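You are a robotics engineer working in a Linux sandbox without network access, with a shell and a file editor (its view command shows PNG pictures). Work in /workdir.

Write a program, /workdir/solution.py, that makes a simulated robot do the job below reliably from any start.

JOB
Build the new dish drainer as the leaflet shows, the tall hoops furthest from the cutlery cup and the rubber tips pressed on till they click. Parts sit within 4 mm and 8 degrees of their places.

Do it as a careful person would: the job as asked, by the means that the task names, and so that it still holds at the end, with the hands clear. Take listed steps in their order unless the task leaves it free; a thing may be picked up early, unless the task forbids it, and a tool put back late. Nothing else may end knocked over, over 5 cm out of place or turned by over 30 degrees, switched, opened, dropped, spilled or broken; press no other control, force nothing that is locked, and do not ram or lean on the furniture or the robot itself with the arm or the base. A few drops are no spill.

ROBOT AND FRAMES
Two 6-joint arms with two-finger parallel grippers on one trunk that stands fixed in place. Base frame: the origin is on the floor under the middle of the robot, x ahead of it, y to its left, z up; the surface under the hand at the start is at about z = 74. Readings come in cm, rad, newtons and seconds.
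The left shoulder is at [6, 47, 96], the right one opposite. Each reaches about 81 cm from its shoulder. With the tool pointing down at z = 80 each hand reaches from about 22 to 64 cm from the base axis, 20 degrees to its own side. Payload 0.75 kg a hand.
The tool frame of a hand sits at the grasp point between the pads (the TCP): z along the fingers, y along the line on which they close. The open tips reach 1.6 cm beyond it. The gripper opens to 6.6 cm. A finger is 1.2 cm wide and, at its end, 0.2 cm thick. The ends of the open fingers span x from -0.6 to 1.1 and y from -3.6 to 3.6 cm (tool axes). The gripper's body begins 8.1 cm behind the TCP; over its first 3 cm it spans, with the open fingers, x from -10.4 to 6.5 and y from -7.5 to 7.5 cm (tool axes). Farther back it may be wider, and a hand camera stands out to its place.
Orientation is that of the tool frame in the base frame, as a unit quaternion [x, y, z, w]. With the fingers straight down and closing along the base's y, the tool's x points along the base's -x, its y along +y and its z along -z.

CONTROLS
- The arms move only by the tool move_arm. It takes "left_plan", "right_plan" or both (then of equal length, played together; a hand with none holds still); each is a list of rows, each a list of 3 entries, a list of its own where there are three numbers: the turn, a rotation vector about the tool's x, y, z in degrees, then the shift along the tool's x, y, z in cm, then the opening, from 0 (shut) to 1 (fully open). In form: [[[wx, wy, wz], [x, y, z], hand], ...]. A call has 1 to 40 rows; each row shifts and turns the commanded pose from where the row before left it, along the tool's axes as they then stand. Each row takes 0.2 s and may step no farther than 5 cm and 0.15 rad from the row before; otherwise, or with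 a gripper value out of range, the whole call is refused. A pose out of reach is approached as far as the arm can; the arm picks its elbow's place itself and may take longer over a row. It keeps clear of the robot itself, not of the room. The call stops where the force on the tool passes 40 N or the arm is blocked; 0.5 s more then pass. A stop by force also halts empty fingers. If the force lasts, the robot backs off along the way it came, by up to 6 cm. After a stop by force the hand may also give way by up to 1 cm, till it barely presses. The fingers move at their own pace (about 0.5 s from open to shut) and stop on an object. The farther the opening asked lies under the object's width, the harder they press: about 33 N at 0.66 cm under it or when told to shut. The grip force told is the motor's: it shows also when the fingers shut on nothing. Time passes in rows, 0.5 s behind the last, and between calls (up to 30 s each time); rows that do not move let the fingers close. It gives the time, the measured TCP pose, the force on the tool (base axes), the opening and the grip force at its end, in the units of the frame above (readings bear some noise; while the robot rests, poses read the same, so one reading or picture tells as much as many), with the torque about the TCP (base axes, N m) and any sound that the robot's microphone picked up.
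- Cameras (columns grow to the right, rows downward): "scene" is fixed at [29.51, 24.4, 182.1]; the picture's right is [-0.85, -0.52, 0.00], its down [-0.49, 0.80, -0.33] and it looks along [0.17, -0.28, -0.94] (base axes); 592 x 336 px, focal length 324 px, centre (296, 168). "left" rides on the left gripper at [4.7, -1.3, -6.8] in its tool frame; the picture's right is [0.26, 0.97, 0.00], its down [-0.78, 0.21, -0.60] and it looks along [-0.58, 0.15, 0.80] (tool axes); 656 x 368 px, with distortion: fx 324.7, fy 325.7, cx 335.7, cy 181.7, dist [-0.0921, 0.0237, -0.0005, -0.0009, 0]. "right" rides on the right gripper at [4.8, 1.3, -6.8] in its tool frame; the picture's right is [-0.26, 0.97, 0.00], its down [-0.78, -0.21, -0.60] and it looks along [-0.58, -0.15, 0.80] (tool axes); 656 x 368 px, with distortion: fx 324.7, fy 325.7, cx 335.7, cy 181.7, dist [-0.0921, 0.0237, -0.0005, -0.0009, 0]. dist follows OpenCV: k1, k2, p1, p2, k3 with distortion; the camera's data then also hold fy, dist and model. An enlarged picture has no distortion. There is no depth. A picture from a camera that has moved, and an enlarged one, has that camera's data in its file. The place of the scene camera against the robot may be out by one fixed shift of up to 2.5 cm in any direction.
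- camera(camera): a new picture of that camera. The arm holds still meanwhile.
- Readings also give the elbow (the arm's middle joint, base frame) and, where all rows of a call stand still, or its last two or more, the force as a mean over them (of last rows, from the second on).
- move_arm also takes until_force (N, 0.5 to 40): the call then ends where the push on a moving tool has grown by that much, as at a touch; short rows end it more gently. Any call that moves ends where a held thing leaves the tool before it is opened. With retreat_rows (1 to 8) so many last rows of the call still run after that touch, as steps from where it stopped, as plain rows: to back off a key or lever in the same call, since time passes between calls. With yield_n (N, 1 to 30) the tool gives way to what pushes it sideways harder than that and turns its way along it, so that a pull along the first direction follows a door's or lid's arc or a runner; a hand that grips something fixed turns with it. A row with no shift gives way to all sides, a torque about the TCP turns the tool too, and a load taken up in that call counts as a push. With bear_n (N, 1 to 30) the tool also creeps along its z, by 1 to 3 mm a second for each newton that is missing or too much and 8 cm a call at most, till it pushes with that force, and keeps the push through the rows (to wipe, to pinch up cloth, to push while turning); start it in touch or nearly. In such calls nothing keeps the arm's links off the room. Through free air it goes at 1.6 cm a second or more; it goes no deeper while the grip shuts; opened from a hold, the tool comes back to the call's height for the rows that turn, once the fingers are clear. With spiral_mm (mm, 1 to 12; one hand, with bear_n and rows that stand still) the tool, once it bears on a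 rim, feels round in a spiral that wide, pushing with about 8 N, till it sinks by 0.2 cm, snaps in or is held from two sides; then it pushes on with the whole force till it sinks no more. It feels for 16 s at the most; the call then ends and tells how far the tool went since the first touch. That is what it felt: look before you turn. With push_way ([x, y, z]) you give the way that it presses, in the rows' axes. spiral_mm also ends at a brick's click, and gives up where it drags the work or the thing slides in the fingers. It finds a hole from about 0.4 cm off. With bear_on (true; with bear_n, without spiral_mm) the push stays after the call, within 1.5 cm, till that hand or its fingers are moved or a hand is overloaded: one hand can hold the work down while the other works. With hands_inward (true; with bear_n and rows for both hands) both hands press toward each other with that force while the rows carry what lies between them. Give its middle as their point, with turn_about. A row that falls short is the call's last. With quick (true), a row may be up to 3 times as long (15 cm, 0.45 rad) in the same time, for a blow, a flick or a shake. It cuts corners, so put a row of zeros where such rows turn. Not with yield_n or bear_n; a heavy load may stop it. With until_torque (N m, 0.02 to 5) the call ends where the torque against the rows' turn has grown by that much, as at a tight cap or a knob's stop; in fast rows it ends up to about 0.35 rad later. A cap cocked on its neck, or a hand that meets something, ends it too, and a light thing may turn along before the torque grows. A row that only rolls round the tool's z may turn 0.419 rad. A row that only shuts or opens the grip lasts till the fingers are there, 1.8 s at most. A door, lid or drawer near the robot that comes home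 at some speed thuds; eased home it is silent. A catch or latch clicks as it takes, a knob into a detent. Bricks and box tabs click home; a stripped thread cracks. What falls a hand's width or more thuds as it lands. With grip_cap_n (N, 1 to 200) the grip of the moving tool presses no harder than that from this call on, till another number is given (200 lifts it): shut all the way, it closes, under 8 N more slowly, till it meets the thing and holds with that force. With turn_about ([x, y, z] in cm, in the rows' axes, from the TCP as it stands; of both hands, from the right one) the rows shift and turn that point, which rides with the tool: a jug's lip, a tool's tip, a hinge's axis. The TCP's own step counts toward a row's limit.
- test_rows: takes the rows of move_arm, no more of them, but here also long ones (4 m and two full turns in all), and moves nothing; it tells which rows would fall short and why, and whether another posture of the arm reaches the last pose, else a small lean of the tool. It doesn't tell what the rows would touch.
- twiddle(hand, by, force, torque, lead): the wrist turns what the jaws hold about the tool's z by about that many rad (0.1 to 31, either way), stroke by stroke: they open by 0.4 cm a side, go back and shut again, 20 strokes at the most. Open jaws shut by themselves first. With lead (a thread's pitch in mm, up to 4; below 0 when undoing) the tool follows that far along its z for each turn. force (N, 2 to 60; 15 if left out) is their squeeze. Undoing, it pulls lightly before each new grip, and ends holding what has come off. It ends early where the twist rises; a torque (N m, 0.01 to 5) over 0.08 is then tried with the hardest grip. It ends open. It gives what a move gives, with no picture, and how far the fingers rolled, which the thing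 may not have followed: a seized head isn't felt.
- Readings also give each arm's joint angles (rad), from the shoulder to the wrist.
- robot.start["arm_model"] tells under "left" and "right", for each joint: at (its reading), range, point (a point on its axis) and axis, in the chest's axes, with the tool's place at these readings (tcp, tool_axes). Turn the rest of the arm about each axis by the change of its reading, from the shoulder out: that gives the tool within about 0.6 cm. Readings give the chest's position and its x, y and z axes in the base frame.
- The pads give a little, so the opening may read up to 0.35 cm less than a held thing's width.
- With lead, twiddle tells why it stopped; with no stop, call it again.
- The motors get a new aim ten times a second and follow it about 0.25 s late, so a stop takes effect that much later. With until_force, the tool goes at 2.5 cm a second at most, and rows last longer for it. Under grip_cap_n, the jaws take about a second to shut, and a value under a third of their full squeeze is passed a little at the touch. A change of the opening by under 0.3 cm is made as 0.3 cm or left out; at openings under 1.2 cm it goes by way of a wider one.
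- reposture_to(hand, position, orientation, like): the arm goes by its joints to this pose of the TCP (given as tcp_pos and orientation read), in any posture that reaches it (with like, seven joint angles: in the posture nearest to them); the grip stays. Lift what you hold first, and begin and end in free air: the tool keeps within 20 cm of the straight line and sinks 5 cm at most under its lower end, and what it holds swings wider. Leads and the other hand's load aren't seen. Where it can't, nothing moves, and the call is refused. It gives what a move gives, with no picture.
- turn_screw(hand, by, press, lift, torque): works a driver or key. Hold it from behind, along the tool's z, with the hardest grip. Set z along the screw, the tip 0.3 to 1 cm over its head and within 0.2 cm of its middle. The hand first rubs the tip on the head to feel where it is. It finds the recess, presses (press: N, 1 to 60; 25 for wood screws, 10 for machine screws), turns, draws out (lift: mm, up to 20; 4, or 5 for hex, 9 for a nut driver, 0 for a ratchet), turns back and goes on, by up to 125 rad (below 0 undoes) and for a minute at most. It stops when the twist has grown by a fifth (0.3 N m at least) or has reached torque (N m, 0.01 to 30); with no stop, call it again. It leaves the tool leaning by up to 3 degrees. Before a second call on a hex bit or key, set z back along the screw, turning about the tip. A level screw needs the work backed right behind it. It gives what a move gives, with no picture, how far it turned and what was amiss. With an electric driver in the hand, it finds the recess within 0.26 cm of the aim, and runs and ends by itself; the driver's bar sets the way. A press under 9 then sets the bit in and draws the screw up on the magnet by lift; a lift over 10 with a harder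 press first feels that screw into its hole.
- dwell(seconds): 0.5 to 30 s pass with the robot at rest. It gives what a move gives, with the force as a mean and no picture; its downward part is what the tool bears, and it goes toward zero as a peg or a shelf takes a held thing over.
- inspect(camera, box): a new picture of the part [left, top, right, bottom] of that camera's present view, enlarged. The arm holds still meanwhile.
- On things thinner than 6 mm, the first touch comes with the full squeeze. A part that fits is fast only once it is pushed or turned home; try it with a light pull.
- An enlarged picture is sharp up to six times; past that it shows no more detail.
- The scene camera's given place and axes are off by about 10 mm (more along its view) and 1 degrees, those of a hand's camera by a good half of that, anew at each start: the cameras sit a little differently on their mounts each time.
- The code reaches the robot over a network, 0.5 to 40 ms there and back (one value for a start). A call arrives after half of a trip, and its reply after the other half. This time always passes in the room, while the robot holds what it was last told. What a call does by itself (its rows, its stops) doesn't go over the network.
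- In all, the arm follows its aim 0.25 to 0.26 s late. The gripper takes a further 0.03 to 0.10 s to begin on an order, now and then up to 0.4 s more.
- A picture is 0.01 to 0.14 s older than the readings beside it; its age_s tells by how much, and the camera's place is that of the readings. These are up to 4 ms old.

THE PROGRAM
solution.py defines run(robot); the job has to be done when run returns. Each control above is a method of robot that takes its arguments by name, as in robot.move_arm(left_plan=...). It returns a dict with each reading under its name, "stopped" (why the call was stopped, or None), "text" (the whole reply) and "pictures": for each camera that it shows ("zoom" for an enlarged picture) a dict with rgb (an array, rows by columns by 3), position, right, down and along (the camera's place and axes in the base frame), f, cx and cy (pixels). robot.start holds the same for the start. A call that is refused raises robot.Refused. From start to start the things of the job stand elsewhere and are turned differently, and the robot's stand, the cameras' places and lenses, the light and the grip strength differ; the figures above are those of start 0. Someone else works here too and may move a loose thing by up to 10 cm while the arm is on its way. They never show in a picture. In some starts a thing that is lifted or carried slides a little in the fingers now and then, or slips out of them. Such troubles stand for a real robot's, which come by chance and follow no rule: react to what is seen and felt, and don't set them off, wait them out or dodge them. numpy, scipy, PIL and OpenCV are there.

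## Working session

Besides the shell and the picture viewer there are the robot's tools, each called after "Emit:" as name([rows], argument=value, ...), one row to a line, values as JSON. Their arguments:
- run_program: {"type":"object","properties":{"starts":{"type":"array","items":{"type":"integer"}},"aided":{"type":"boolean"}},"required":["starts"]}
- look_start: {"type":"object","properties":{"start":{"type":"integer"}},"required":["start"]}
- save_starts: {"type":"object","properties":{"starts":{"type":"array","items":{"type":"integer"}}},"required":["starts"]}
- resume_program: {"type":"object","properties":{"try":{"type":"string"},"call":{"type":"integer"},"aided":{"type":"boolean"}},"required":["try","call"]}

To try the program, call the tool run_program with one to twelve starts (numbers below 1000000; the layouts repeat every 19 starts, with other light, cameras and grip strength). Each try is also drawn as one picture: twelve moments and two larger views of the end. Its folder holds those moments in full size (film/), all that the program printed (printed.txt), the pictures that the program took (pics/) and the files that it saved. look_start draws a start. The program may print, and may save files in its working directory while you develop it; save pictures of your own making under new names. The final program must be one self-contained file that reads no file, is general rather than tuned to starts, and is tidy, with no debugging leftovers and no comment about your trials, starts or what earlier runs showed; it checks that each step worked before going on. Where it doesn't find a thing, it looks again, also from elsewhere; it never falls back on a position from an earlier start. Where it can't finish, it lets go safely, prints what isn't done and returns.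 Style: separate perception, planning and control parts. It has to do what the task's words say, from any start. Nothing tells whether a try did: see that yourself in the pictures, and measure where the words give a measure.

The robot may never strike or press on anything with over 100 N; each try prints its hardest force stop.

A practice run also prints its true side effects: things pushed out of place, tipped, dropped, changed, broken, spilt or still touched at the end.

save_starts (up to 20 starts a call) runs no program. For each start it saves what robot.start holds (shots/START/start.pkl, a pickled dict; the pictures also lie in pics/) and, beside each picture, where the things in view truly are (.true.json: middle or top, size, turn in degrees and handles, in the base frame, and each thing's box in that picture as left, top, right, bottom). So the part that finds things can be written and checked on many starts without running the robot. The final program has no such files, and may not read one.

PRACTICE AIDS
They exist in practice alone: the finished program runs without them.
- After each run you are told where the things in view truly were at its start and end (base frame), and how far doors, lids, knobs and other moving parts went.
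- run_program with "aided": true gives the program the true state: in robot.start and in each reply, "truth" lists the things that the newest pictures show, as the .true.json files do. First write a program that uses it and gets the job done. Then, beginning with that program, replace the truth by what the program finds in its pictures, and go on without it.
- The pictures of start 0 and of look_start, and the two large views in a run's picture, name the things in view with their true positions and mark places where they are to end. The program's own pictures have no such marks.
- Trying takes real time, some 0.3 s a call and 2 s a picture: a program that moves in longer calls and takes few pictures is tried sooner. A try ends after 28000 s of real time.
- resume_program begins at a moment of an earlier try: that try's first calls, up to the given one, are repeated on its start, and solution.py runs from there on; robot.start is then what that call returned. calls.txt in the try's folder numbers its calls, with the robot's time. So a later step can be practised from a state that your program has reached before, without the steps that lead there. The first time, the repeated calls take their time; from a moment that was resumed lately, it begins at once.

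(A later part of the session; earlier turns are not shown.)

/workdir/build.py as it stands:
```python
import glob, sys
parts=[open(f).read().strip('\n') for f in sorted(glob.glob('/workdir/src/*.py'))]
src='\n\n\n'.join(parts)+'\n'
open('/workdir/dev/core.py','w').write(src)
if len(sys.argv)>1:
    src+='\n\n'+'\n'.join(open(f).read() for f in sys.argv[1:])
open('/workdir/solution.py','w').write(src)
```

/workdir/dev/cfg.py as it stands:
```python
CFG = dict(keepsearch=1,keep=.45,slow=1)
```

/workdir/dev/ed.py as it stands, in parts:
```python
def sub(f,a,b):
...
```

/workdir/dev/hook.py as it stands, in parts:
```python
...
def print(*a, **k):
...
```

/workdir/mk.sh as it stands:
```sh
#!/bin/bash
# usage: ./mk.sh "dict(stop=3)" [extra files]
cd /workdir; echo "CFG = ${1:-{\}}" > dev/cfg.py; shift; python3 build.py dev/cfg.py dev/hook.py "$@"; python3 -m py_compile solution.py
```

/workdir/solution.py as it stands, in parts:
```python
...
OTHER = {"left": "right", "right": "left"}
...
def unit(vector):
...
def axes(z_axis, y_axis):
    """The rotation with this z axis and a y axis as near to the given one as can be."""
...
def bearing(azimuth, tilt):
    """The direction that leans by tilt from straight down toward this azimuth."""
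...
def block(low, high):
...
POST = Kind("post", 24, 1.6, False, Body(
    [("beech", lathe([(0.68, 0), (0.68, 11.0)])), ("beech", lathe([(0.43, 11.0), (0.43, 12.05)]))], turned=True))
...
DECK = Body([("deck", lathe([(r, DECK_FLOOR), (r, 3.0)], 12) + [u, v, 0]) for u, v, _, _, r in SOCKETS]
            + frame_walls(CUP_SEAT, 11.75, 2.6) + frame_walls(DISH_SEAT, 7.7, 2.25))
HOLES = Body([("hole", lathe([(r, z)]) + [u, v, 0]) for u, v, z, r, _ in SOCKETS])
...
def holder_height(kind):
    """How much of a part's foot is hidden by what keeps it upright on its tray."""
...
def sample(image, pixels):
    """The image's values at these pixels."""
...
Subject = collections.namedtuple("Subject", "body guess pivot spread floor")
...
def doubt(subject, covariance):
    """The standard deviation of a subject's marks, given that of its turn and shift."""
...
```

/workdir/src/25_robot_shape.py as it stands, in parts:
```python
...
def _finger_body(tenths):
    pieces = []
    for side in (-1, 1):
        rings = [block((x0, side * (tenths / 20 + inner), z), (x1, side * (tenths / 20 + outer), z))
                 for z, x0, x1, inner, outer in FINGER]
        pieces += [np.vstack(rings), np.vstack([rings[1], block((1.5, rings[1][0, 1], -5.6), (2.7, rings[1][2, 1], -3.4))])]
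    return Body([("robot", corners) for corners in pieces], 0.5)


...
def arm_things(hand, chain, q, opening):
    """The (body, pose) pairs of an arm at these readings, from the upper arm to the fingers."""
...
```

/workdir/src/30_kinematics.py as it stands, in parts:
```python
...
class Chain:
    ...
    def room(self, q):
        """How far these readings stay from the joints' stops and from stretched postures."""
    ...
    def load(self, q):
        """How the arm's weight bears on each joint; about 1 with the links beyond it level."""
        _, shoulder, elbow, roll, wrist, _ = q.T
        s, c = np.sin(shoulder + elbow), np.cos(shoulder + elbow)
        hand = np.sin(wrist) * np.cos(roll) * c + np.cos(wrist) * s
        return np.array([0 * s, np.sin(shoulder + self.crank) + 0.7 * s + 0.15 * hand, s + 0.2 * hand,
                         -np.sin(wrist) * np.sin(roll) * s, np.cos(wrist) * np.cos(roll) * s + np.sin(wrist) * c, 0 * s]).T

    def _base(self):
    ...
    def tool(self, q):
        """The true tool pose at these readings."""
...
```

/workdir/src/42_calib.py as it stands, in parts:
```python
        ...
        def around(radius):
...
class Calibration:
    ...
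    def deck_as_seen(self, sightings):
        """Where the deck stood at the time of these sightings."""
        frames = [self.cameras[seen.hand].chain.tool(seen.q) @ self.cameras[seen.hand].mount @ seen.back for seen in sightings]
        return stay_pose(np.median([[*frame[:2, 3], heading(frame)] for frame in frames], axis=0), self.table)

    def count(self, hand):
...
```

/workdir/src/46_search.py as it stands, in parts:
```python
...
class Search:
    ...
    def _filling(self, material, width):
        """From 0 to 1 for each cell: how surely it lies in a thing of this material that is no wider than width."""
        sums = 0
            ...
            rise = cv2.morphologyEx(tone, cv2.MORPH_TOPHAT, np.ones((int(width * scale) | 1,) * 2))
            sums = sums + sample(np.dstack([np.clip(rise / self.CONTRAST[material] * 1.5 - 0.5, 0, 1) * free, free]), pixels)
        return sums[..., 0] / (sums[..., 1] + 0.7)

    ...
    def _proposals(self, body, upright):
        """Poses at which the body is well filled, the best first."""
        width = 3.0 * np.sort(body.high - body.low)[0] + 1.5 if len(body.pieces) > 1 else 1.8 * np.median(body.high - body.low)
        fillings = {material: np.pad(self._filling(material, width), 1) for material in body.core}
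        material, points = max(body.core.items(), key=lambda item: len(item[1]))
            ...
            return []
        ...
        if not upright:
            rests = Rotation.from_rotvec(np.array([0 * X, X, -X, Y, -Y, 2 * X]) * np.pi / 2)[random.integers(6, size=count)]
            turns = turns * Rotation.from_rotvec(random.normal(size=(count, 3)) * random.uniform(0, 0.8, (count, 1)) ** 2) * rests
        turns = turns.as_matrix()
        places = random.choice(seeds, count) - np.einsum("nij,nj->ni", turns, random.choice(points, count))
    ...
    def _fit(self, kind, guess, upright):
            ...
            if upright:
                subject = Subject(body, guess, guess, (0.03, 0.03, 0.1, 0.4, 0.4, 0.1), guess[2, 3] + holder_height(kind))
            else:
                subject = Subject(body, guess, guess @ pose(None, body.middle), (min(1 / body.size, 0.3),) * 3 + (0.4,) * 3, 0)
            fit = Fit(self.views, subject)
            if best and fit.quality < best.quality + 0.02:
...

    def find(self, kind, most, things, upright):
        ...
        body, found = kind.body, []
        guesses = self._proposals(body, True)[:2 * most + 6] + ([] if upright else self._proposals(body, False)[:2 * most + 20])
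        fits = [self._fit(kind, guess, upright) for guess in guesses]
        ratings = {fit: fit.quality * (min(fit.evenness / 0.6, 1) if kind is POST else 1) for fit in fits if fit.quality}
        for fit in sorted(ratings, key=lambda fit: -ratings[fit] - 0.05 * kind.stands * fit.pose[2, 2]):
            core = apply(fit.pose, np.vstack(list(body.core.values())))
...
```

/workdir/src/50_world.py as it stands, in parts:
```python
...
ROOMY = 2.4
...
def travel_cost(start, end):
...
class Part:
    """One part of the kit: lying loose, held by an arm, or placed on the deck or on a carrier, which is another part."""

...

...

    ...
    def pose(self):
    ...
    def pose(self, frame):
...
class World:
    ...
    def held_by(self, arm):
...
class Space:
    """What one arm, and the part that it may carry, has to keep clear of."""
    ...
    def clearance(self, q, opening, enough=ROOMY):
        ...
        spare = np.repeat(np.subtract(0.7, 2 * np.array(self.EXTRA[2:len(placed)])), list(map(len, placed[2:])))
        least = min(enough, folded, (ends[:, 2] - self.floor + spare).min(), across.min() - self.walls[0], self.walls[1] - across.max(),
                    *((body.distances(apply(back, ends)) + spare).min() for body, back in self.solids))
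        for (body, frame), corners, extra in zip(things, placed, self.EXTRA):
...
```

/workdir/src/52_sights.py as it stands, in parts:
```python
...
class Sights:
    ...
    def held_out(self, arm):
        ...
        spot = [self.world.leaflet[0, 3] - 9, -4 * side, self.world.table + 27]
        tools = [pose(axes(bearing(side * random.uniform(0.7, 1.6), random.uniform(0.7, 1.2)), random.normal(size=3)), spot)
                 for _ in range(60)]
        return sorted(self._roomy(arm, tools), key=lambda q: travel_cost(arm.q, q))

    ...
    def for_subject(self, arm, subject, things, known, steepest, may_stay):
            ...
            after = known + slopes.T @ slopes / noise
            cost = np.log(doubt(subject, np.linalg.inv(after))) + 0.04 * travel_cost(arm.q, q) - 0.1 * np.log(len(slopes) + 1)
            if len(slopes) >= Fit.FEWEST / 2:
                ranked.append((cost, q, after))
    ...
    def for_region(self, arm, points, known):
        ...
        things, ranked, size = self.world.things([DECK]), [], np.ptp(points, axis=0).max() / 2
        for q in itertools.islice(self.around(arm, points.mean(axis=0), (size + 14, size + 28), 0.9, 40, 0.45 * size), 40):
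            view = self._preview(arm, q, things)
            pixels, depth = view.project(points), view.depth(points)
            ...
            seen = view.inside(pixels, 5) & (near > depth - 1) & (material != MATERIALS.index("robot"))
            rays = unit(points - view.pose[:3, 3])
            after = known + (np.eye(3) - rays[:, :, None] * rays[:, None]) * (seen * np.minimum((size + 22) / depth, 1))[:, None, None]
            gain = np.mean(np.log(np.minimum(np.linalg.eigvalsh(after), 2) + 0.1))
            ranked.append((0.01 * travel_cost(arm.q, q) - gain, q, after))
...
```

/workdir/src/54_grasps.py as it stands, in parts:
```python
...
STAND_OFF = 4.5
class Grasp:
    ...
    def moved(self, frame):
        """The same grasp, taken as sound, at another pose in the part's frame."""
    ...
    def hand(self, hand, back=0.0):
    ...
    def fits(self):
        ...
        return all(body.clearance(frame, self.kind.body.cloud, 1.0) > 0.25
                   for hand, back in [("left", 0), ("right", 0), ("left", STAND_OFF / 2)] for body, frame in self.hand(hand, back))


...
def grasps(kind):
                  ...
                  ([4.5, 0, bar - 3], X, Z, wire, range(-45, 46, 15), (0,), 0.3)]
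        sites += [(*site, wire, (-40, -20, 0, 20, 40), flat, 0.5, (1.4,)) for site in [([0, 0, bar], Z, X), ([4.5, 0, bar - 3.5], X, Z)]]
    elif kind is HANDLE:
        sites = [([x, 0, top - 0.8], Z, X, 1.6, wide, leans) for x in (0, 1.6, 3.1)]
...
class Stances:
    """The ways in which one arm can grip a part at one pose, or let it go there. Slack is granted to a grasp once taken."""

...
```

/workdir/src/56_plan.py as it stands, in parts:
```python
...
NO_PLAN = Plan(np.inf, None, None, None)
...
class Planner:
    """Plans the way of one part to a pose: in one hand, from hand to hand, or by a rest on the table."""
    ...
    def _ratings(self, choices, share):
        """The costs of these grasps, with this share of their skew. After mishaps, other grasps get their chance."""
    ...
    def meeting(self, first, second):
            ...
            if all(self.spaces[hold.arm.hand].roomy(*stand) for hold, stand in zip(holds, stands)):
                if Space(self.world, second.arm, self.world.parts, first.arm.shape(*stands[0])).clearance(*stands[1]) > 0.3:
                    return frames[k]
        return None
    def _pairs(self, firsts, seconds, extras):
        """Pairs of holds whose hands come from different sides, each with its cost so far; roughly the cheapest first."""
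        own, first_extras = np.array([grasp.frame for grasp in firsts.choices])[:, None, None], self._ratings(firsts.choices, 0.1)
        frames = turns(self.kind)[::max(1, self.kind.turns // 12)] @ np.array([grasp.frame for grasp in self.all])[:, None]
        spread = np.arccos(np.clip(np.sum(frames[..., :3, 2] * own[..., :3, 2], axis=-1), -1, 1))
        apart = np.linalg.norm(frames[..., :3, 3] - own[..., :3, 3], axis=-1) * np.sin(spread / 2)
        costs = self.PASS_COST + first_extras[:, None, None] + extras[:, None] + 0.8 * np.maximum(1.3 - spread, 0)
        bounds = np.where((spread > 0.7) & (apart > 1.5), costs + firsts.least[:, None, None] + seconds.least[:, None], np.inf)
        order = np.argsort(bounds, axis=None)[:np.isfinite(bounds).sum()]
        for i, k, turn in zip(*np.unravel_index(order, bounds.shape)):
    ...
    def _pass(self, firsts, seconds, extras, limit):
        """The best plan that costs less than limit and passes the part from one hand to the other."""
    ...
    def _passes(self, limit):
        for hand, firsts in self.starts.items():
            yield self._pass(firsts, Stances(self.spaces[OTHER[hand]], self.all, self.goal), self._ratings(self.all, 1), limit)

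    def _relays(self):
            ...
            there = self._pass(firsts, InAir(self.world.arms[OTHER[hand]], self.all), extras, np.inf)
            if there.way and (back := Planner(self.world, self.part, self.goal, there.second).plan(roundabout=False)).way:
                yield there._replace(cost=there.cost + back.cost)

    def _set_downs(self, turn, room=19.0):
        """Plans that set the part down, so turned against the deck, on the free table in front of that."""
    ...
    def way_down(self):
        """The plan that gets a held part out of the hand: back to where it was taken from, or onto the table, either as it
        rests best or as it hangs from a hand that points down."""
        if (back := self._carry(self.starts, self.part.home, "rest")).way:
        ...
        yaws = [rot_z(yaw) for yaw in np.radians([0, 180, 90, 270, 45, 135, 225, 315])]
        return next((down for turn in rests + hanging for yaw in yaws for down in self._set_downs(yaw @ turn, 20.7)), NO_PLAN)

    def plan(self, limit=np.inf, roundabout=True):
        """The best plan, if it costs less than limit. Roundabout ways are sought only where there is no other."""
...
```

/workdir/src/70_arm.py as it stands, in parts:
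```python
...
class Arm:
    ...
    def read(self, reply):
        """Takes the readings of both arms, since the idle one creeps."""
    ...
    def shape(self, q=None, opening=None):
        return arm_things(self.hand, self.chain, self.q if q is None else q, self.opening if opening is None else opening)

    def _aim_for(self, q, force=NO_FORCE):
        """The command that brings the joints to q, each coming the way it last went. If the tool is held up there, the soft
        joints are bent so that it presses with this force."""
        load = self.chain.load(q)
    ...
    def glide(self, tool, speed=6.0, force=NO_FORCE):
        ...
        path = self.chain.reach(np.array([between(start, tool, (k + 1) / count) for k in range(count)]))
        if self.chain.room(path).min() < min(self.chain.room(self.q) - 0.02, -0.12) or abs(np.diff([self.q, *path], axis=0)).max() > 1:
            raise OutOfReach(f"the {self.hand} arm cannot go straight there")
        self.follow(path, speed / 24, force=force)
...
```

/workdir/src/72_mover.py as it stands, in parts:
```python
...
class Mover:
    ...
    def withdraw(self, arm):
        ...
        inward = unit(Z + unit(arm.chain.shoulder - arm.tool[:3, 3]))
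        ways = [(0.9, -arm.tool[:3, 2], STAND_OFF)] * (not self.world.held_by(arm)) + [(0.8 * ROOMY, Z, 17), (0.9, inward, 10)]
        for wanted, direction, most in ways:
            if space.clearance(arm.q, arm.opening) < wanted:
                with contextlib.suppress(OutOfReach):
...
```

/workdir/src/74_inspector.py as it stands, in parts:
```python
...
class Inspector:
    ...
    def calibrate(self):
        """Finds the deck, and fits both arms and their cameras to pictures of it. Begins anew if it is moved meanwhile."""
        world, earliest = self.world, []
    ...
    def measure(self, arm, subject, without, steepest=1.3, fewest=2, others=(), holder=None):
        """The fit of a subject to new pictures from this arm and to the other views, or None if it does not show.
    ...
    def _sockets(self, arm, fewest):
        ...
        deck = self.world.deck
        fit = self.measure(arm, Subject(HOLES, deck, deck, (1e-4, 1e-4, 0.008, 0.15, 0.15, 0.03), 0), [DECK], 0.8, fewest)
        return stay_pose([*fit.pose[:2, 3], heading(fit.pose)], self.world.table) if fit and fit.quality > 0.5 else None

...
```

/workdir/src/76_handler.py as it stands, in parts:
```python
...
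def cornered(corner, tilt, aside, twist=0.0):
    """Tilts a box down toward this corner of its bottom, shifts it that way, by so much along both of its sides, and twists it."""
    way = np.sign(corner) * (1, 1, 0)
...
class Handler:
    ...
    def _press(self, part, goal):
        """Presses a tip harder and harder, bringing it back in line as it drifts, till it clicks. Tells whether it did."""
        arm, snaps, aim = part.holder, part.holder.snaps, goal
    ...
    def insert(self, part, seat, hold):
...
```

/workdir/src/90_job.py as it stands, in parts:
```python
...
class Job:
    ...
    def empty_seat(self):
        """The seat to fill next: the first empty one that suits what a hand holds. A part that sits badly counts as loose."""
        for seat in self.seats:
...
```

```bash
cd /workdir; cat > /tmp/e2.py <<'EOF'
import sys; sys.path.insert(0,'/workdir/dev')
from ed import sub
S=lambda f,a,b: sub('src/'+f,a,b)
S('25_robot_shape.py','''        pieces += [np.vstack(rings), np.vstack([rings[1], block((1.5, rings[1][0, 1], -5.6), (2.7, rings[1][2, 1], -3.4))])]
''','''        hump = block((1.5, rings[1][0, 1], -5.6), (2.7, rings[1][2, 1], -3.4))
        pieces += [np.vstack(rings), np.vstack([rings[1], hump])]
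''')
S('30_kinematics.py','''                         -np.sin(wrist) * np.sin(roll) * s, np.cos(wrist) * np.cos(roll) * s + np.sin(wrist) * c, 0 * s]).T''',
'''                         -np.sin(wrist) * np.sin(roll) * s, np.cos(wrist) * np.cos(roll) * s + np.sin(wrist) * c,
                         0 * s]).T''')
S('42_calib.py','''self.cameras[seen.hand].mount @ seen.back for seen in sightings]''','''self.cameras[seen.hand].mount @ seen.back
                  for seen in sightings]''')
S('46_search.py','''            sums = sums + sample(np.dstack([np.clip(rise / self.CONTRAST[material] * 1.5 - 0.5, 0, 1) * free, free]), pixels)
''','''            filled = np.clip(rise / self.CONTRAST[material] * 1.5 - 0.5, 0, 1)
            sums = sums + sample(np.dstack([filled * free, free]), pixels)
''')
S('46_search.py','''        width = 3.0 * np.sort(body.high - body.low)[0] + 1.5 if len(body.pieces) > 1 else 1.8 * np.median(body.high - body.low)
''','''        sides = np.sort(body.high - body.low)
        width = 3.0 * sides[0] + 1.5 if len(body.pieces) > 1 else 1.8 * sides[1]
''')
S('46_search.py','''            rests = Rotation.from_rotvec(np.array([0 * X, X, -X, Y, -Y, 2 * X]) * np.pi / 2)[random.integers(6, size=count)]
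            turns = turns * Rotation.from_rotvec(random.normal(size=(count, 3)) * random.uniform(0, 0.8, (count, 1)) ** 2) * rests
''','''            rests = np.array([0 * X, X, -X, Y, -Y, 2 * X])[random.integers(6, size=count)] * np.pi / 2
            tilts = random.normal(size=(count, 3)) * random.uniform(0, 0.8, (count, 1)) ** 2
            turns = turns * Rotation.from_rotvec(tilts) * Rotation.from_rotvec(rests)
''')
S('46_search.py','''                subject = Subject(body, guess, guess, (0.03, 0.03, 0.1, 0.4, 0.4, 0.1), guess[2, 3] + holder_height(kind))
''','''                floor = guess[2, 3] + holder_height(kind)
                subject = Subject(body, guess, guess, (0.03, 0.03, 0.1, 0.4, 0.4, 0.1), floor)
''')
S('46_search.py','''                subject = Subject(body, guess, guess @ pose(None, body.middle), (min(1 / body.size, 0.3),) * 3 + (0.4,) * 3, 0)
''','''                spread = (min(1 / body.size, 0.3),) * 3 + (0.4,) * 3
                subject = Subject(body, guess, guess @ pose(None, body.middle), spread, 0)
''')
S('46_search.py','''        guesses = self._proposals(body, True)[:2 * most + 6] + ([] if upright else self._proposals(body, False)[:2 * most + 20])
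''','''        guesses = self._proposals(body, True)[:2 * most + 6]
        guesses += [] if upright else self._proposals(body, False)[:2 * most + 20]
''')
S('46_search.py','''if kind is POST else 1) for fit in fits if fit.quality}''','''if kind is POST else 1)
                   for fit in fits if fit.quality}''')
S('50_world.py','''lying loose, held by an arm, or placed on the deck or on a carrier, which is another part."""''','''loose, held by an arm, or placed on the deck or on another part, its carrier."""''')
S('50_world.py','''.min(), across.min() - self.walls[0], self.walls[1] - across.max(),''','''.min(),
                    across.min() - self.walls[0], self.walls[1] - across.max(),''')
S('52_sights.py','''        tools = [pose(axes(bearing(side * random.uniform(0.7, 1.6), random.uniform(0.7, 1.2)), random.normal(size=3)), spot)
                 for _ in range(60)]
''','''        ways = (bearing(side * random.uniform(0.7, 1.6), random.uniform(0.7, 1.2)) for _ in range(60))
        tools = [pose(axes(way, random.normal(size=3)), spot) for way in ways]
''')
S('52_sights.py','''            cost = np.log(doubt(subject, np.linalg.inv(after))) + 0.04 * travel_cost(arm.q, q) - 0.1 * np.log(len(slopes) + 1)
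''','''            cost = (np.log(doubt(subject, np.linalg.inv(after))) + 0.04 * travel_cost(arm.q, q)
                    - 0.1 * np.log(len(slopes) + 1))
''')
S('52_sights.py','''        for q in itertools.islice(self.around(arm, points.mean(axis=0), (size + 14, size + 28), 0.9, 40, 0.45 * size), 40):
''','''        postures = self.around(arm, points.mean(axis=0), (size + 14, size + 28), 0.9, 40, 0.45 * size)
        for q in itertools.islice(postures, 40):
''')
S('52_sights.py','''            rays = unit(points - view.pose[:3, 3])
            after = known + (np.eye(3) - rays[:, :, None] * rays[:, None]) * (seen * np.minimum((size + 22) / depth, 1))[:, None, None]
''','''            rays, weights = unit(points - view.pose[:3, 3]), seen * np.minimum((size + 22) / depth, 1)
            after = known + (np.eye(3) - rays[:, :, None] * rays[:, None]) * weights[:, None, None]
''')
S('54_grasps.py','''("left", STAND_OFF / 2)] for body, frame in self.hand(hand, back))''','''("left", STAND_OFF / 2)]
                   for body, frame in self.hand(hand, back))''')
S('54_grasps.py','''flat, 0.5, (1.4,)) for site in [([0, 0, bar], Z, X)''','''flat, 0.5, (1.4,))
                  for site in [([0, 0, bar], Z, X)''')
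S('54_grasps.py','''"""The ways in which one arm can grip a part at one pose, or let it go there. Slack is granted to a grasp once taken."""''','''"""The ways in which an arm can grip a part at one pose, or let it go there. Slack loosens the limits."""''')
S('56_plan.py','''                if Space(self.world, second.arm, self.world.parts, first.arm.shape(*stands[0])).clearance(*stands[1]) > 0.3:
''','''                beside = Space(self.world, second.arm, self.world.parts, first.arm.shape(*stands[0]))
                if beside.clearance(*stands[1]) > 0.3:
''')
S('56_plan.py','''"""Pairs of holds whose hands come from different sides, each with its cost so far; roughly the cheapest first."""
        own, first_extras = np.array([grasp.frame for grasp in firsts.choices])[:, None, None], self._ratings(firsts.choices, 0.1)
        frames = turns(self.kind)[::max(1, self.kind.turns // 12)] @ np.array([grasp.frame for grasp in self.all])[:, None]
''','''"""Pairs of holds whose hands come from different sides, with their costs; roughly the cheapest first."""
        own = np.array([grasp.frame for grasp in firsts.choices])[:, None, None]
        first_extras, alike = self._ratings(firsts.choices, 0.1), turns(self.kind)[::max(1, self.kind.turns // 12)]
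        frames = alike @ np.array([grasp.frame for grasp in self.all])[:, None]
''')
S('56_plan.py','''        bounds = np.where((spread > 0.7) & (apart > 1.5), costs + firsts.least[:, None, None] + seconds.least[:, None], np.inf)
''','''        bounds = costs + firsts.least[:, None, None] + seconds.least[:, None]
        bounds = np.where((spread > 0.7) & (apart > 1.5), bounds, np.inf)
''')
S('56_plan.py','''            yield self._pass(firsts, Stances(self.spaces[OTHER[hand]], self.all, self.goal), self._ratings(self.all, 1), limit)
''','''            seconds = Stances(self.spaces[OTHER[hand]], self.all, self.goal)
            yield self._pass(firsts, seconds, self._ratings(self.all, 1), limit)
''')
S('56_plan.py','''            if there.way and (back := Planner(self.world, self.part, self.goal, there.second).plan(roundabout=False)).way:
                yield there._replace(cost=there.cost + back.cost)
''','''            if there.way:
                back = Planner(self.world, self.part, self.goal, there.second).plan(roundabout=False)
                if back.way:
                    yield there._replace(cost=there.cost + back.cost)
''')
S('56_plan.py','''back to where it was taken from, or onto the table, either as it
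        rests best''','''back to where it was taken from, or onto the table,
        either as it rests best''')
S('56_plan.py','''        return next((down for turn in rests + hanging for yaw in yaws for down in self._set_downs(yaw @ turn, 20.7)), NO_PLAN)
''','''        downs = (down for turn in rests + hanging for yaw in yaws for down in self._set_downs(yaw @ turn, 20.7))
        return next(downs, NO_PLAN)
''')
S('70_arm.py','''        return arm_things(self.hand, self.chain, self.q if q is None else q, self.opening if opening is None else opening)
''','''        return arm_things(self.hand, self.chain, self.q if q is None else q,
                          self.opening if opening is None else opening)
''')
S('70_arm.py','''If the tool is held up there, the soft
        joints are bent''','''If the tool is held up there,
        the soft joints are bent''')
S('70_arm.py','''        if self.chain.room(path).min() < min(self.chain.room(self.q) - 0.02, -0.12) or abs(np.diff([self.q, *path], axis=0)).max() > 1:
''','''        cramped = self.chain.room(path).min() < min(self.chain.room(self.q) - 0.02, -0.12)
        if cramped or abs(np.diff([self.q, *path], axis=0)).max() > 1:
''')
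S('72_mover.py','''        ways = [(0.9, -arm.tool[:3, 2], STAND_OFF)] * (not self.world.held_by(arm)) + [(0.8 * ROOMY, Z, 17), (0.9, inward, 10)]
        for wanted, direction, most in ways:
''','''        back = [] if self.world.held_by(arm) else [(0.9, -arm.tool[:3, 2], STAND_OFF)]
        for wanted, direction, most in [*back, (0.8 * ROOMY, Z, 17), (0.9, inward, 10)]:
''')
S('74_inspector.py','''"""Finds the deck, and fits both arms and their cameras to pictures of it. Begins anew if it is moved meanwhile."""''','''"""Finds the deck, and fits both arms and their cameras to pictures of it. Begins anew if it gets moved."""''')
S('74_inspector.py','''        fit = self.measure(arm, Subject(HOLES, deck, deck, (1e-4, 1e-4, 0.008, 0.15, 0.15, 0.03), 0), [DECK], 0.8, fewest)
''','''        subject = Subject(HOLES, deck, deck, (1e-4, 1e-4, 0.008, 0.15, 0.15, 0.03), 0)
        fit = self.measure(arm, subject, [DECK], 0.8, fewest)
''')
S('76_handler.py','''"""Tilts a box down toward this corner of its bottom, shifts it that way, by so much along both of its sides, and twists it."""''','''"""Tilts a box down toward this corner of its bottom, shifts it that way along both its sides, and twists it."""''')
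S('76_handler.py','''"""Presses a tip harder and harder, bringing it back in line as it drifts, till it clicks. Tells whether it did."""''','''"""Presses a tip ever harder, bringing it back in line as it drifts, till it clicks. Tells whether it did."""''')
S('90_job.py','''"""The seat to fill next: the first empty one that suits what a hand holds. A part that sits badly counts as loose."""''','''"""The first empty seat that suits what a hand holds. A part that sits badly counts as loose."""''')
EOF
python3 /tmp/e2.py; python3 build.py; grep -n '.\{121,\}' src/*.py; python3 - <<'EOF'
import ast,re
src=open('/workdir/solution.py').read()
t=ast.parse(src)
names=[n.id for n in ast.walk(t) if isinstance(n,ast.Name) and isinstance(n.ctx,ast.Load)]+[n.attr for n in ast.walk(t) if isinstance(n,ast.Attribute) and isinstance(n.ctx,ast.Load)]
defs=[n.name for n in ast.walk(t) if isinstance(n,(ast.FunctionDef,ast.ClassDef))]+[n.id for n in ast.walk(t) if isinstance(n,ast.Name) and isinstance(n.ctx,ast.Store)]+[n.attr for n in ast.walk(t) if isinstance(n,ast.Attribute) and isinstance(n.ctx,ast.Store)]
for n in ast.walk(t):
    if isinstance(n,(ast.Import,ast.ImportFrom)): defs+=[(a.asname or a.name) for a in n.names]
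print('unused',sorted(set(defs)-set(names)))
# unused locals/args per function
for f in ast.walk(t):
    if isinstance(f,ast.FunctionDef):
        ld={n.id for n in ast.walk(f) if isinstance(n,ast.Name) and isinstance(n.ctx,ast.Load)}
        st={n.id for n in ast.walk(f) if isinstance(n,ast.Name) and isinstance(n.ctx,ast.Store)}|{a.arg for a in f.args.args}
        u=st-ld-{'_','self'}
        if u: print(f.name,u)
print(len(src),src.count('\n'))
EOF
```

```text
unused ['_']
134108 2596
```

```bash
cd /workdir; free -m; nproc; df -h /workdir | tail -1; du -sh runs; ./mk.sh "dict(keepsearch=1,keep=.45,slow=1)"
```

```text
               total        used        free      shared  buff/cache   available
Mem:            3984         395        3017          13         862        3589
Swap:              0           0           0
2
/dev/vda        252G   21G   61G  26% /
20G	runs
```

Emit:
run_program(starts=[154,155,156,157,158,160,162,172])

```text
start 154: the program ran to its end; ended at 2311 s after 1289 calls; force stops 0; side effects: none; picture: runs/050_start154/film.png
truly, at the start (base frame, cm): drainer deck middle [42.9, 6.1, 75.5], turned -86.0 degrees; tall plate hoop middle [48.7, 47.1, 79.3], turned -94.0 degrees; tall plate hoop middle [32.7, 39.6, 79.3], turned -94.0 degrees; tall plate hoop middle [48.0, 38.5, 79.3], turned -94.0 degrees; tall plate hoop middle [33.3, 48.2, 79.3], turned -94.0 degrees; low saucer hoop middle [48.4, 42.8, 77.6], turned -94.0 degrees; low saucer hoop middle [32.4, 35.3, 77.6], turned -94.0 degrees; low saucer hoop middle [47.7, 34.2, 77.6], turned -94.0 degrees; low saucer hoop middle [33.0, 43.9, 77.6], turned -94.0 degrees; beech drainer handle middle [47.4, 29.9, 77.4], turned -94.0 degrees; beech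 drainer handle middle [32.1, 31.1, 77.4], turned -94.0 degrees; beech glass post middle [50.3, -18.8, 80.4], turned -91.0 degrees; beech glass post middle [50.2, -24.3, 80.4], turned -91.0 degrees; beech glass post middle [50.1, -29.8, 80.4], turned -91.0 degrees; black cutlery cup middle [37.9, -20.7, 78.4], turned -91.0 degrees; black sponge dish middle [34.3, -32.6, 75.7], turned -91.0 degrees
truly, at the end (base frame, cm): drainer deck middle [42.9, 6.2, 75.5], turned -86.0 degrees; tall plate hoop middle [38.6, 10.3, 80.3], turned -86.0 degrees; tall plate hoop middle [38.2, 18.1, 80.3], turned 94.0 degrees; tall plate hoop middle [38.5, 12.9, 80.3], turned 94.0 degrees; tall plate hoop middle [38.3, 15.8, 80.3], turned -86.0 degrees; low saucer hoop middle [39.3, 0.2, 78.6], turned -87.0 degrees; low saucer hoop middle [38.8, 8.0, 78.6], turned -86.0 degrees; low saucer hoop middle [39.1, 2.8, 78.6], turned -86.0 degrees; low saucer hoop middle [39.0, 5.3, 78.6], turned 94.0 degrees; beech drainer handle middle [43.9, -9.9, 78.4], turned 94.0 degrees; beech drainer handle middle [42.0, 22.1, 78.4], turned 94.0 degrees; beech glass post middle [51.4, 2.7, 81.4], turned -58.0 degrees; beech glass post middle [50.4, 17.7, 81.4], turned -59.0 degrees; beech glass post middle [50.9, 10.2, 81.4], turned -163.0 degrees; black cutlery cup middle [39.2, -5.0, 79.4], turned -86.0 degrees; teal cutlery divider middle [39.2, -5.0, 80.7], turned -86.0 degrees

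start 155: the program ran to its end; ended at 2162 s after 1143 calls; force stops 0; side effects: none; picture: runs/050_start155/film.png
truly, at the start (base frame, cm): drainer deck middle [43.8, -4.6, 75.5], turned -95.0 degrees; tall plate hoop middle [46.8, 39.5, 79.3], turned -90.0 degrees; tall plate hoop middle [31.4, 30.9, 79.3], turned -90.0 degrees; tall plate hoop middle [46.8, 30.9, 79.3], turned -90.0 degrees; tall plate hoop middle [31.4, 39.5, 79.3], turned -90.0 degrees; low saucer hoop middle [31.4, 26.6, 77.6], turned -90.0 degrees; low saucer hoop middle [46.8, 26.6, 77.6], turned -90.0 degrees; low saucer hoop middle [31.4, 35.2, 77.6], turned -90.0 degrees; beech drainer handle middle [46.8, 22.3, 77.4], turned -90.0 degrees; beech drainer handle middle [31.4, 22.3, 77.4], turned -90.0 degrees; beech glass post middle [52.1, -28.8, 80.4], turned -90.0 degrees; beech glass post middle [52.1, -34.3, 80.4], turned -90.0 degrees; beech glass post middle [52.1, -39.8, 80.4], turned -90.0 degrees; black cutlery cup middle [39.8, -30.8, 78.4], turned -90.0 degrees; teal cutlery divider middle [45.3, -42.8, 79.3], turned -90.0 degrees; black sponge dish middle [36.3, -42.8, 75.7], turned -90.0 degrees
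truly, at the end (base frame, cm): drainer deck middle [43.8, -4.6, 75.5], turned -95.0 degrees; tall plate hoop middle [40.2, 0.5, 80.3], turned 85.0 degrees; tall plate hoop middle [40.8, 8.0, 80.3], turned 85.0 degrees; tall plate hoop middle [40.4, 2.8, 80.3], turned 85.0 degrees; tall plate hoop middle [40.7, 5.6, 80.3], turned 85.0 degrees; low saucer hoop middle [39.4, -10.1, 78.6], turned 85.0 degrees; low saucer hoop middle [40.0, -2.1, 78.6], turned -95.0 degrees; low saucer hoop middle [39.6, -7.3, 78.6], turned -95.0 degrees; low saucer hoop middle [39.8, -4.9, 78.6], turned 85.0 degrees; beech drainer handle middle [42.6, -20.4, 78.4], turned -95.0 degrees; beech drainer handle middle [45.1, 11.4, 78.4], turned -95.0 degrees; beech glass post middle [52.9, 5.7, 81.4], turned 61.0 degrees; beech glass post middle [51.7, -9.2, 81.4], turned -50.0 degrees; beech glass post middle [52.3, -1.7, 81.4], turned 172.0 degrees; black cutlery cup middle [38.5, -15.1, 79.4], turned -95.0 degrees; teal cutlery divider middle [38.5, -15.1, 80.7], turned -94.0 degrees

start 156: the program ran to its end; ended at 2024 s after 1141 calls; force stops 0; side effects: none; picture: runs/050_start156/film.png
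truly, at the start (base frame, cm): drainer deck middle [47.7, 0.1, 75.5], turned -93.0 degrees; tall plate hoop middle [51.8, 44.7, 79.3], turned -92.0 degrees; tall plate hoop middle [36.2, 36.6, 79.3], turned -92.0 degrees; tall plate hoop middle [51.6, 36.2, 79.3], turned -92.0 degrees; tall plate hoop middle [36.4, 45.2, 79.3], turned -92.0 degrees; low saucer hoop middle [51.7, 40.4, 77.6], turned -92.0 degrees; low saucer hoop middle [36.0, 32.3, 77.6], turned -92.0 degrees; low saucer hoop middle [51.4, 31.9, 77.6], turned -92.0 degrees; low saucer hoop middle [36.3, 40.9, 77.6], turned -92.0 degrees; beech drainer handle middle [51.3, 27.6, 77.4], turned -92.0 degrees; beech drainer handle middle [35.9, 28.0, 77.4], turned -92.0 degrees; beech glass post middle [57.1, -23.8, 80.4], turned -90.0 degrees; beech glass post middle [57.1, -29.3, 80.4], turned -90.0 degrees; beech glass post middle [57.1, -34.8, 80.4], turned -90.0 degrees; black cutlery cup middle [44.8, -25.8, 78.4], turned -90.0 degrees; teal cutlery divider middle [50.3, -37.8, 79.3], turned -90.0 degrees
truly, at the end (base frame, cm): drainer deck middle [47.8, 0.1, 75.5], turned -93.0 degrees; tall plate hoop middle [44.0, 4.7, 80.3], turned 87.0 degrees; tall plate hoop middle [44.3, 12.5, 80.3], turned -93.0 degrees; tall plate hoop middle [44.1, 7.3, 80.3], turned -93.0 degrees; tall plate hoop middle [44.2, 10.2, 80.3], turned 87.0 degrees; low saucer hoop middle [43.5, -5.4, 78.6], turned -93.0 degrees; low saucer hoop middle [43.9, 2.4, 78.6], turned 87.0 degrees; low saucer hoop middle [43.7, -2.8, 78.6], turned 87.0 degrees; low saucer hoop middle [43.7, -0.4, 78.6], turned 87.0 degrees; beech drainer handle middle [47.1, -15.9, 78.4], turned 87.0 degrees; beech drainer handle middle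 [48.5, 16.1, 78.4], turned -92.0 degrees; beech glass post middle [56.1, 3.2, 81.4], turned 0.0 degrees; beech glass post middle [55.8, -4.3, 81.4], turned -53.0 degrees; beech glass post middle [56.5, 10.7, 81.4], turned -105.0 degrees; black cutlery cup middle [42.8, -10.7, 79.4], turned 87.0 degrees; teal cutlery divider middle [42.7, -10.7, 80.7], turned -93.0 degrees

start 157: the program ran to its end; ended at 1937 s after 1056 calls; force stops 0; side effects: none; picture: runs/050_start157/film.png
truly, at the start (base frame, cm): drainer deck middle [40.9, -3.0, 75.5], turned -91.0 degrees; tall plate hoop middle [50.0, 40.0, 79.3], turned -90.0 degrees; tall plate hoop middle [34.7, 31.3, 79.3], turned -90.0 degrees; tall plate hoop middle [50.1, 31.4, 79.3], turned -90.0 degrees; tall plate hoop middle [34.6, 39.9, 79.3], turned -90.0 degrees; low saucer hoop middle [50.0, 35.7, 77.6], turned -90.0 degrees; low saucer hoop middle [34.7, 27.0, 77.6], turned -90.0 degrees; low saucer hoop middle [50.1, 27.1, 77.6], turned -90.0 degrees; low saucer hoop middle [34.6, 35.6, 77.6], turned -90.0 degrees; beech drainer handle middle [50.1, 22.8, 77.4], turned -90.0 degrees; beech drainer handle middle [34.7, 22.7, 77.4], turned -90.0 degrees; beech glass post middle [52.2, -28.9, 80.4], turned -93.0 degrees; beech glass post middle [51.9, -34.4, 80.4], turned -93.0 degrees; beech glass post middle [51.7, -39.9, 80.4], turned -93.0 degrees; black cutlery cup middle [39.8, -30.3, 78.4], turned -93.0 degrees; teal cutlery divider middle [44.7, -42.6, 79.3], turned -93.0 degrees
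truly, at the end (base frame, cm): drainer deck middle [40.9, -3.0, 75.5], turned -91.0 degrees; tall plate hoop middle [37.1, 4.2, 80.3], turned 89.0 degrees; tall plate hoop middle [37.1, 7.0, 80.3], turned -91.0 degrees; tall plate hoop middle [37.0, 1.8, 80.3], turned 89.0 degrees; tall plate hoop middle [37.2, 9.4, 80.3], turned 89.0 degrees; low saucer hoop middle [36.8, -6.0, 78.6], turned 89.0 degrees; low saucer hoop middle [36.9, -3.4, 78.6], turned 89.0 degrees; low saucer hoop middle [36.7, -8.6, 78.6], turned -91.0 degrees; low saucer hoop middle [37.0, -0.8, 78.6], turned 89.0 degrees; beech drainer handle middle [40.5, -18.8, 78.4], turned 89.0 degrees; beech drainer handle middle [41.3, 12.9, 78.4], turned -91.0 degrees; beech glass post middle [49.0, -7.2, 81.4], turned -124.0 degrees; beech glass post middle [49.4, 7.8, 81.4], turned -149.0 degrees; beech glass post middle [49.2, 0.3, 81.4], turned 165.0 degrees; black cutlery cup middle [36.2, -13.8, 79.4], turned 89.0 degrees; teal cutlery divider middle [36.2, -13.8, 80.7], turned -91.0 degrees

start 158: the program ran to its end; ended at 2221 s after 1156 calls; force stops 0; side effects: drainer dish is still touched; picture: runs/050_start158/film.png
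truly, at the start (base frame, cm): drainer deck middle [53.8, 0.2, 75.5], turned -87.0 degrees; tall plate hoop middle [56.3, 43.1, 79.3], turned -84.0 degrees; tall plate hoop middle [41.9, 32.9, 79.3], turned -84.0 degrees; tall plate hoop middle [57.2, 34.5, 79.3], turned -84.0 degrees; tall plate hoop middle [41.0, 41.5, 79.3], turned -84.0 degrees; low saucer hoop middle [56.7, 38.8, 77.6], turned -84.0 degrees; low saucer hoop middle [42.3, 28.6, 77.6], turned -84.0 degrees; low saucer hoop middle [57.6, 30.3, 77.6], turned -84.0 degrees; low saucer hoop middle [41.4, 37.2, 77.6], turned -84.0 degrees; beech drainer handle middle [58.1, 26.0, 77.4], turned -84.0 degrees; beech drainer handle middle [42.8, 24.4, 77.4], turned -84.0 degrees; beech glass post middle [62.1, -23.8, 80.4], turned -90.0 degrees; beech glass post middle [62.1, -29.3, 80.4], turned -90.0 degrees; beech glass post middle [62.1, -34.8, 80.4], turned -90.0 degrees; black cutlery cup middle [49.8, -25.8, 78.4], turned -90.0 degrees; teal cutlery divider middle [55.3, -37.8, 79.3], turned -90.0 degrees
truly, at the end (base frame, cm): drainer deck middle [51.9, -0.7, 75.5], turned -89.0 degrees; tall plate hoop middle [47.9, 6.5, 80.3], turned -89.0 degrees; tall plate hoop middle [47.8, 9.1, 80.3], turned 91.0 degrees; tall plate hoop middle [47.9, 3.9, 80.3], turned -89.0 degrees; tall plate hoop middle [47.8, 11.4, 80.3], turned -89.0 degrees; low saucer hoop middle [48.0, -3.9, 78.6], turned -89.0 degrees; low saucer hoop middle [47.9, -1.3, 78.6], turned 91.0 degrees; low saucer hoop middle [48.0, -6.5, 78.6], turned -89.0 degrees; low saucer hoop middle [47.9, 1.1, 78.6], turned -89.0 degrees; beech drainer handle middle [52.2, -16.7, 78.4], turned 91.0 degrees; beech drainer handle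 middle [51.7, 15.3, 78.4], turned 91.0 degrees; beech glass post middle [60.1, 2.9, 81.4], turned -43.0 degrees; beech glass post middle [60.2, -4.6, 81.4], turned -10.0 degrees; beech glass post middle [60.0, 10.4, 81.4], turned -72.0 degrees; black cutlery cup middle [49.8, -25.8, 78.4], turned -90.0 degrees; teal cutlery divider middle [55.3, -37.8, 79.3], turned -90.0 degrees

start 160: the program ran to its end; ended at 2080 s after 1111 calls; force stops 0; side effects: none; picture: runs/050_start160/film.png
truly, at the start (base frame, cm): drainer deck middle [48.2, -3.5, 75.5], turned -91.0 degrees; tall plate hoop middle [51.3, 37.8, 79.3], turned -90.0 degrees; tall plate hoop middle [35.9, 29.3, 79.3], turned -90.0 degrees; tall plate hoop middle [51.3, 29.2, 79.3], turned -90.0 degrees; tall plate hoop middle [35.9, 37.9, 79.3], turned -90.0 degrees; low saucer hoop middle [51.3, 33.5, 77.6], turned -90.0 degrees; low saucer hoop middle [35.9, 25.0, 77.6], turned -90.0 degrees; low saucer hoop middle [51.3, 24.9, 77.6], turned -90.0 degrees; low saucer hoop middle [35.9, 33.6, 77.6], turned -90.0 degrees; beech drainer handle middle [51.3, 20.6, 77.4], turned -90.0 degrees; beech drainer handle middle [35.9, 20.7, 77.4], turned -90.0 degrees; beech glass post middle [57.8, -27.4, 80.4], turned -86.0 degrees; beech glass post middle [58.2, -32.9, 80.4], turned -86.0 degrees; beech glass post middle [58.6, -38.4, 80.4], turned -86.0 degrees; black cutlery cup middle [45.7, -30.4, 78.4], turned -86.0 degrees; teal cutlery divider middle [52.1, -41.9, 79.3], turned -86.0 degrees
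truly, at the end (base frame, cm): drainer deck middle [48.1, -3.5, 75.5], turned -92.0 degrees; tall plate hoop middle [44.2, 1.1, 80.3], turned -92.0 degrees; tall plate hoop middle [44.4, 6.5, 80.3], turned 88.0 degrees; tall plate hoop middle [44.3, 3.7, 80.3], turned -92.0 degrees; tall plate hoop middle [44.4, 8.9, 80.3], turned -92.0 degrees; low saucer hoop middle [43.9, -9.1, 78.6], turned 88.0 degrees; low saucer hoop middle [44.1, -3.7, 78.6], turned 88.0 degrees; low saucer hoop middle [44.1, -6.5, 78.6], turned -92.0 degrees; low saucer hoop middle [44.2, -1.1, 78.6], turned 88.0 degrees; beech drainer handle middle [47.7, -19.5, 78.4], turned 88.0 degrees; beech drainer handle middle [48.5, 12.5, 78.4], turned 88.0 degrees; beech glass post middle [56.4, -0.2, 81.4], turned 15.0 degrees; beech glass post middle [56.2, -7.7, 81.4], turned -64.0 degrees; beech glass post middle [56.6, 7.3, 81.4], turned -74.0 degrees; black cutlery cup middle [43.3, -14.3, 79.4], turned -92.0 degrees; teal cutlery divider middle [43.2, -14.3, 80.7], turned -92.0 degrees

start 162: the program ran to its end; ended at 2245 s after 1158 calls; force stops 0; side effects: none; picture: runs/050_start162/film.png
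truly, at the start (base frame, cm): drainer deck middle [41.9, -4.9, 75.5], turned -92.0 degrees; tall plate hoop middle [49.8, 39.1, 79.3], turned -93.0 degrees; tall plate hoop middle [34.1, 31.2, 79.3], turned -93.0 degrees; tall plate hoop middle [49.5, 30.5, 79.3], turned -93.0 degrees; tall plate hoop middle [34.5, 39.8, 79.3], turned -93.0 degrees; low saucer hoop middle [49.7, 34.8, 77.6], turned -93.0 degrees; low saucer hoop middle [33.9, 26.9, 77.6], turned -93.0 degrees; low saucer hoop middle [49.3, 26.2, 77.6], turned -93.0 degrees; low saucer hoop middle [34.3, 35.5, 77.6], turned -93.0 degrees; beech drainer handle middle [49.1, 21.9, 77.4], turned -93.0 degrees; beech drainer handle middle [33.7, 22.6, 77.4], turned -93.0 degrees; beech glass post middle [52.1, -28.8, 80.4], turned -90.0 degrees; beech glass post middle [52.1, -34.3, 80.4], turned -90.0 degrees; beech glass post middle [52.1, -39.8, 80.4], turned -90.0 degrees; black cutlery cup middle [39.8, -30.8, 78.4], turned -90.0 degrees; teal cutlery divider middle [45.3, -42.8, 79.3], turned -90.0 degrees
truly, at the end (base frame, cm): drainer deck middle [41.9, -4.9, 75.5], turned -92.0 degrees; tall plate hoop middle [38.1, 0.0, 80.3], turned -92.0 degrees; tall plate hoop middle [38.3, 7.5, 80.3], turned -92.0 degrees; tall plate hoop middle [38.2, 2.6, 80.3], turned -92.0 degrees; tall plate hoop middle [38.2, 4.9, 80.3], turned 88.0 degrees; low saucer hoop middle [37.8, -10.4, 78.6], turned 88.0 degrees; low saucer hoop middle [38.0, -2.6, 78.6], turned -92.0 degrees; low saucer hoop middle [37.8, -7.8, 78.6], turned -92.0 degrees; low saucer hoop middle [37.9, -5.2, 78.6], turned 88.0 degrees; beech drainer handle middle [41.3, -20.9, 78.4], turned -92.0 degrees; beech drainer handle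 middle [42.5, 11.0, 78.4], turned -92.0 degrees; beech glass post middle [50.0, -9.2, 81.4], turned -76.0 degrees; beech glass post middle [50.5, 5.8, 81.4], turned -125.0 degrees; beech glass post middle [50.2, -1.6, 81.4], turned -166.0 degrees; black cutlery cup middle [37.0, -15.7, 79.4], turned -92.0 degrees; teal cutlery divider middle [37.0, -15.7, 80.7], turned -92.0 degrees

start 172: the program ran to its end; ended at 2382 s after 1277 calls; force stops 0; side effects: none; picture: runs/050_start172/film.png
truly, at the start (base frame, cm): drainer deck middle [56.7, 0.9, 75.5], turned -87.0 degrees; tall plate hoop middle [62.3, 42.8, 79.3], turned -95.0 degrees; tall plate hoop middle [46.2, 35.6, 79.3], turned -95.0 degrees; tall plate hoop middle [61.6, 34.3, 79.3], turned -95.0 degrees; tall plate hoop middle [47.0, 44.2, 79.3], turned -95.0 degrees; low saucer hoop middle [61.9, 38.6, 77.6], turned -95.0 degrees; low saucer hoop middle [45.8, 31.4, 77.6], turned -95.0 degrees; low saucer hoop middle [61.2, 30.0, 77.6], turned -95.0 degrees; low saucer hoop middle [46.6, 39.9, 77.6], turned -95.0 degrees; beech drainer handle middle [60.8, 25.7, 77.4], turned -95.0 degrees; beech drainer handle middle [45.5, 27.1, 77.4], turned -95.0 degrees; beech glass post middle [64.6, -24.5, 80.4], turned -90.0 degrees; beech glass post middle [64.6, -30.0, 80.4], turned -90.0 degrees; beech glass post middle [64.6, -35.5, 80.4], turned -90.0 degrees; black cutlery cup middle [52.3, -26.4, 78.4], turned -90.0 degrees; teal cutlery divider middle [57.7, -38.5, 79.3], turned -90.0 degrees
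truly, at the end (base frame, cm): drainer deck middle [53.9, -0.3, 75.5], turned -92.0 degrees; tall plate hoop middle [50.0, 4.5, 80.3], turned -92.0 degrees; tall plate hoop middle [50.2, 12.0, 80.3], turned 88.0 degrees; tall plate hoop middle [50.1, 7.1, 80.3], turned -92.0 degrees; tall plate hoop middle [50.2, 9.7, 80.3], turned -92.0 degrees; low saucer hoop middle [49.7, -5.9, 78.6], turned -92.0 degrees; low saucer hoop middle [50.0, 1.9, 78.6], turned -92.0 degrees; low saucer hoop middle [49.8, -3.3, 78.6], turned -92.0 degrees; low saucer hoop middle [49.8, -0.7, 78.6], turned 88.0 degrees; beech drainer handle middle [53.5, -16.4, 78.4], turned 88.0 degrees; beech drainer handle middle [54.3, 15.5, 78.4], turned 88.0 degrees; beech glass post middle [62.0, -4.5, 81.4], turned -47.0 degrees; beech glass post middle [62.5, 10.4, 81.4], turned -47.0 degrees; beech glass post middle [62.2, 3.0, 81.4], turned -31.0 degrees; black cutlery cup middle [49.1, -11.2, 79.4], turned -92.0 degrees; teal cutlery divider middle [49.2, -11.1, 80.7], turned -92.0 degrees
```

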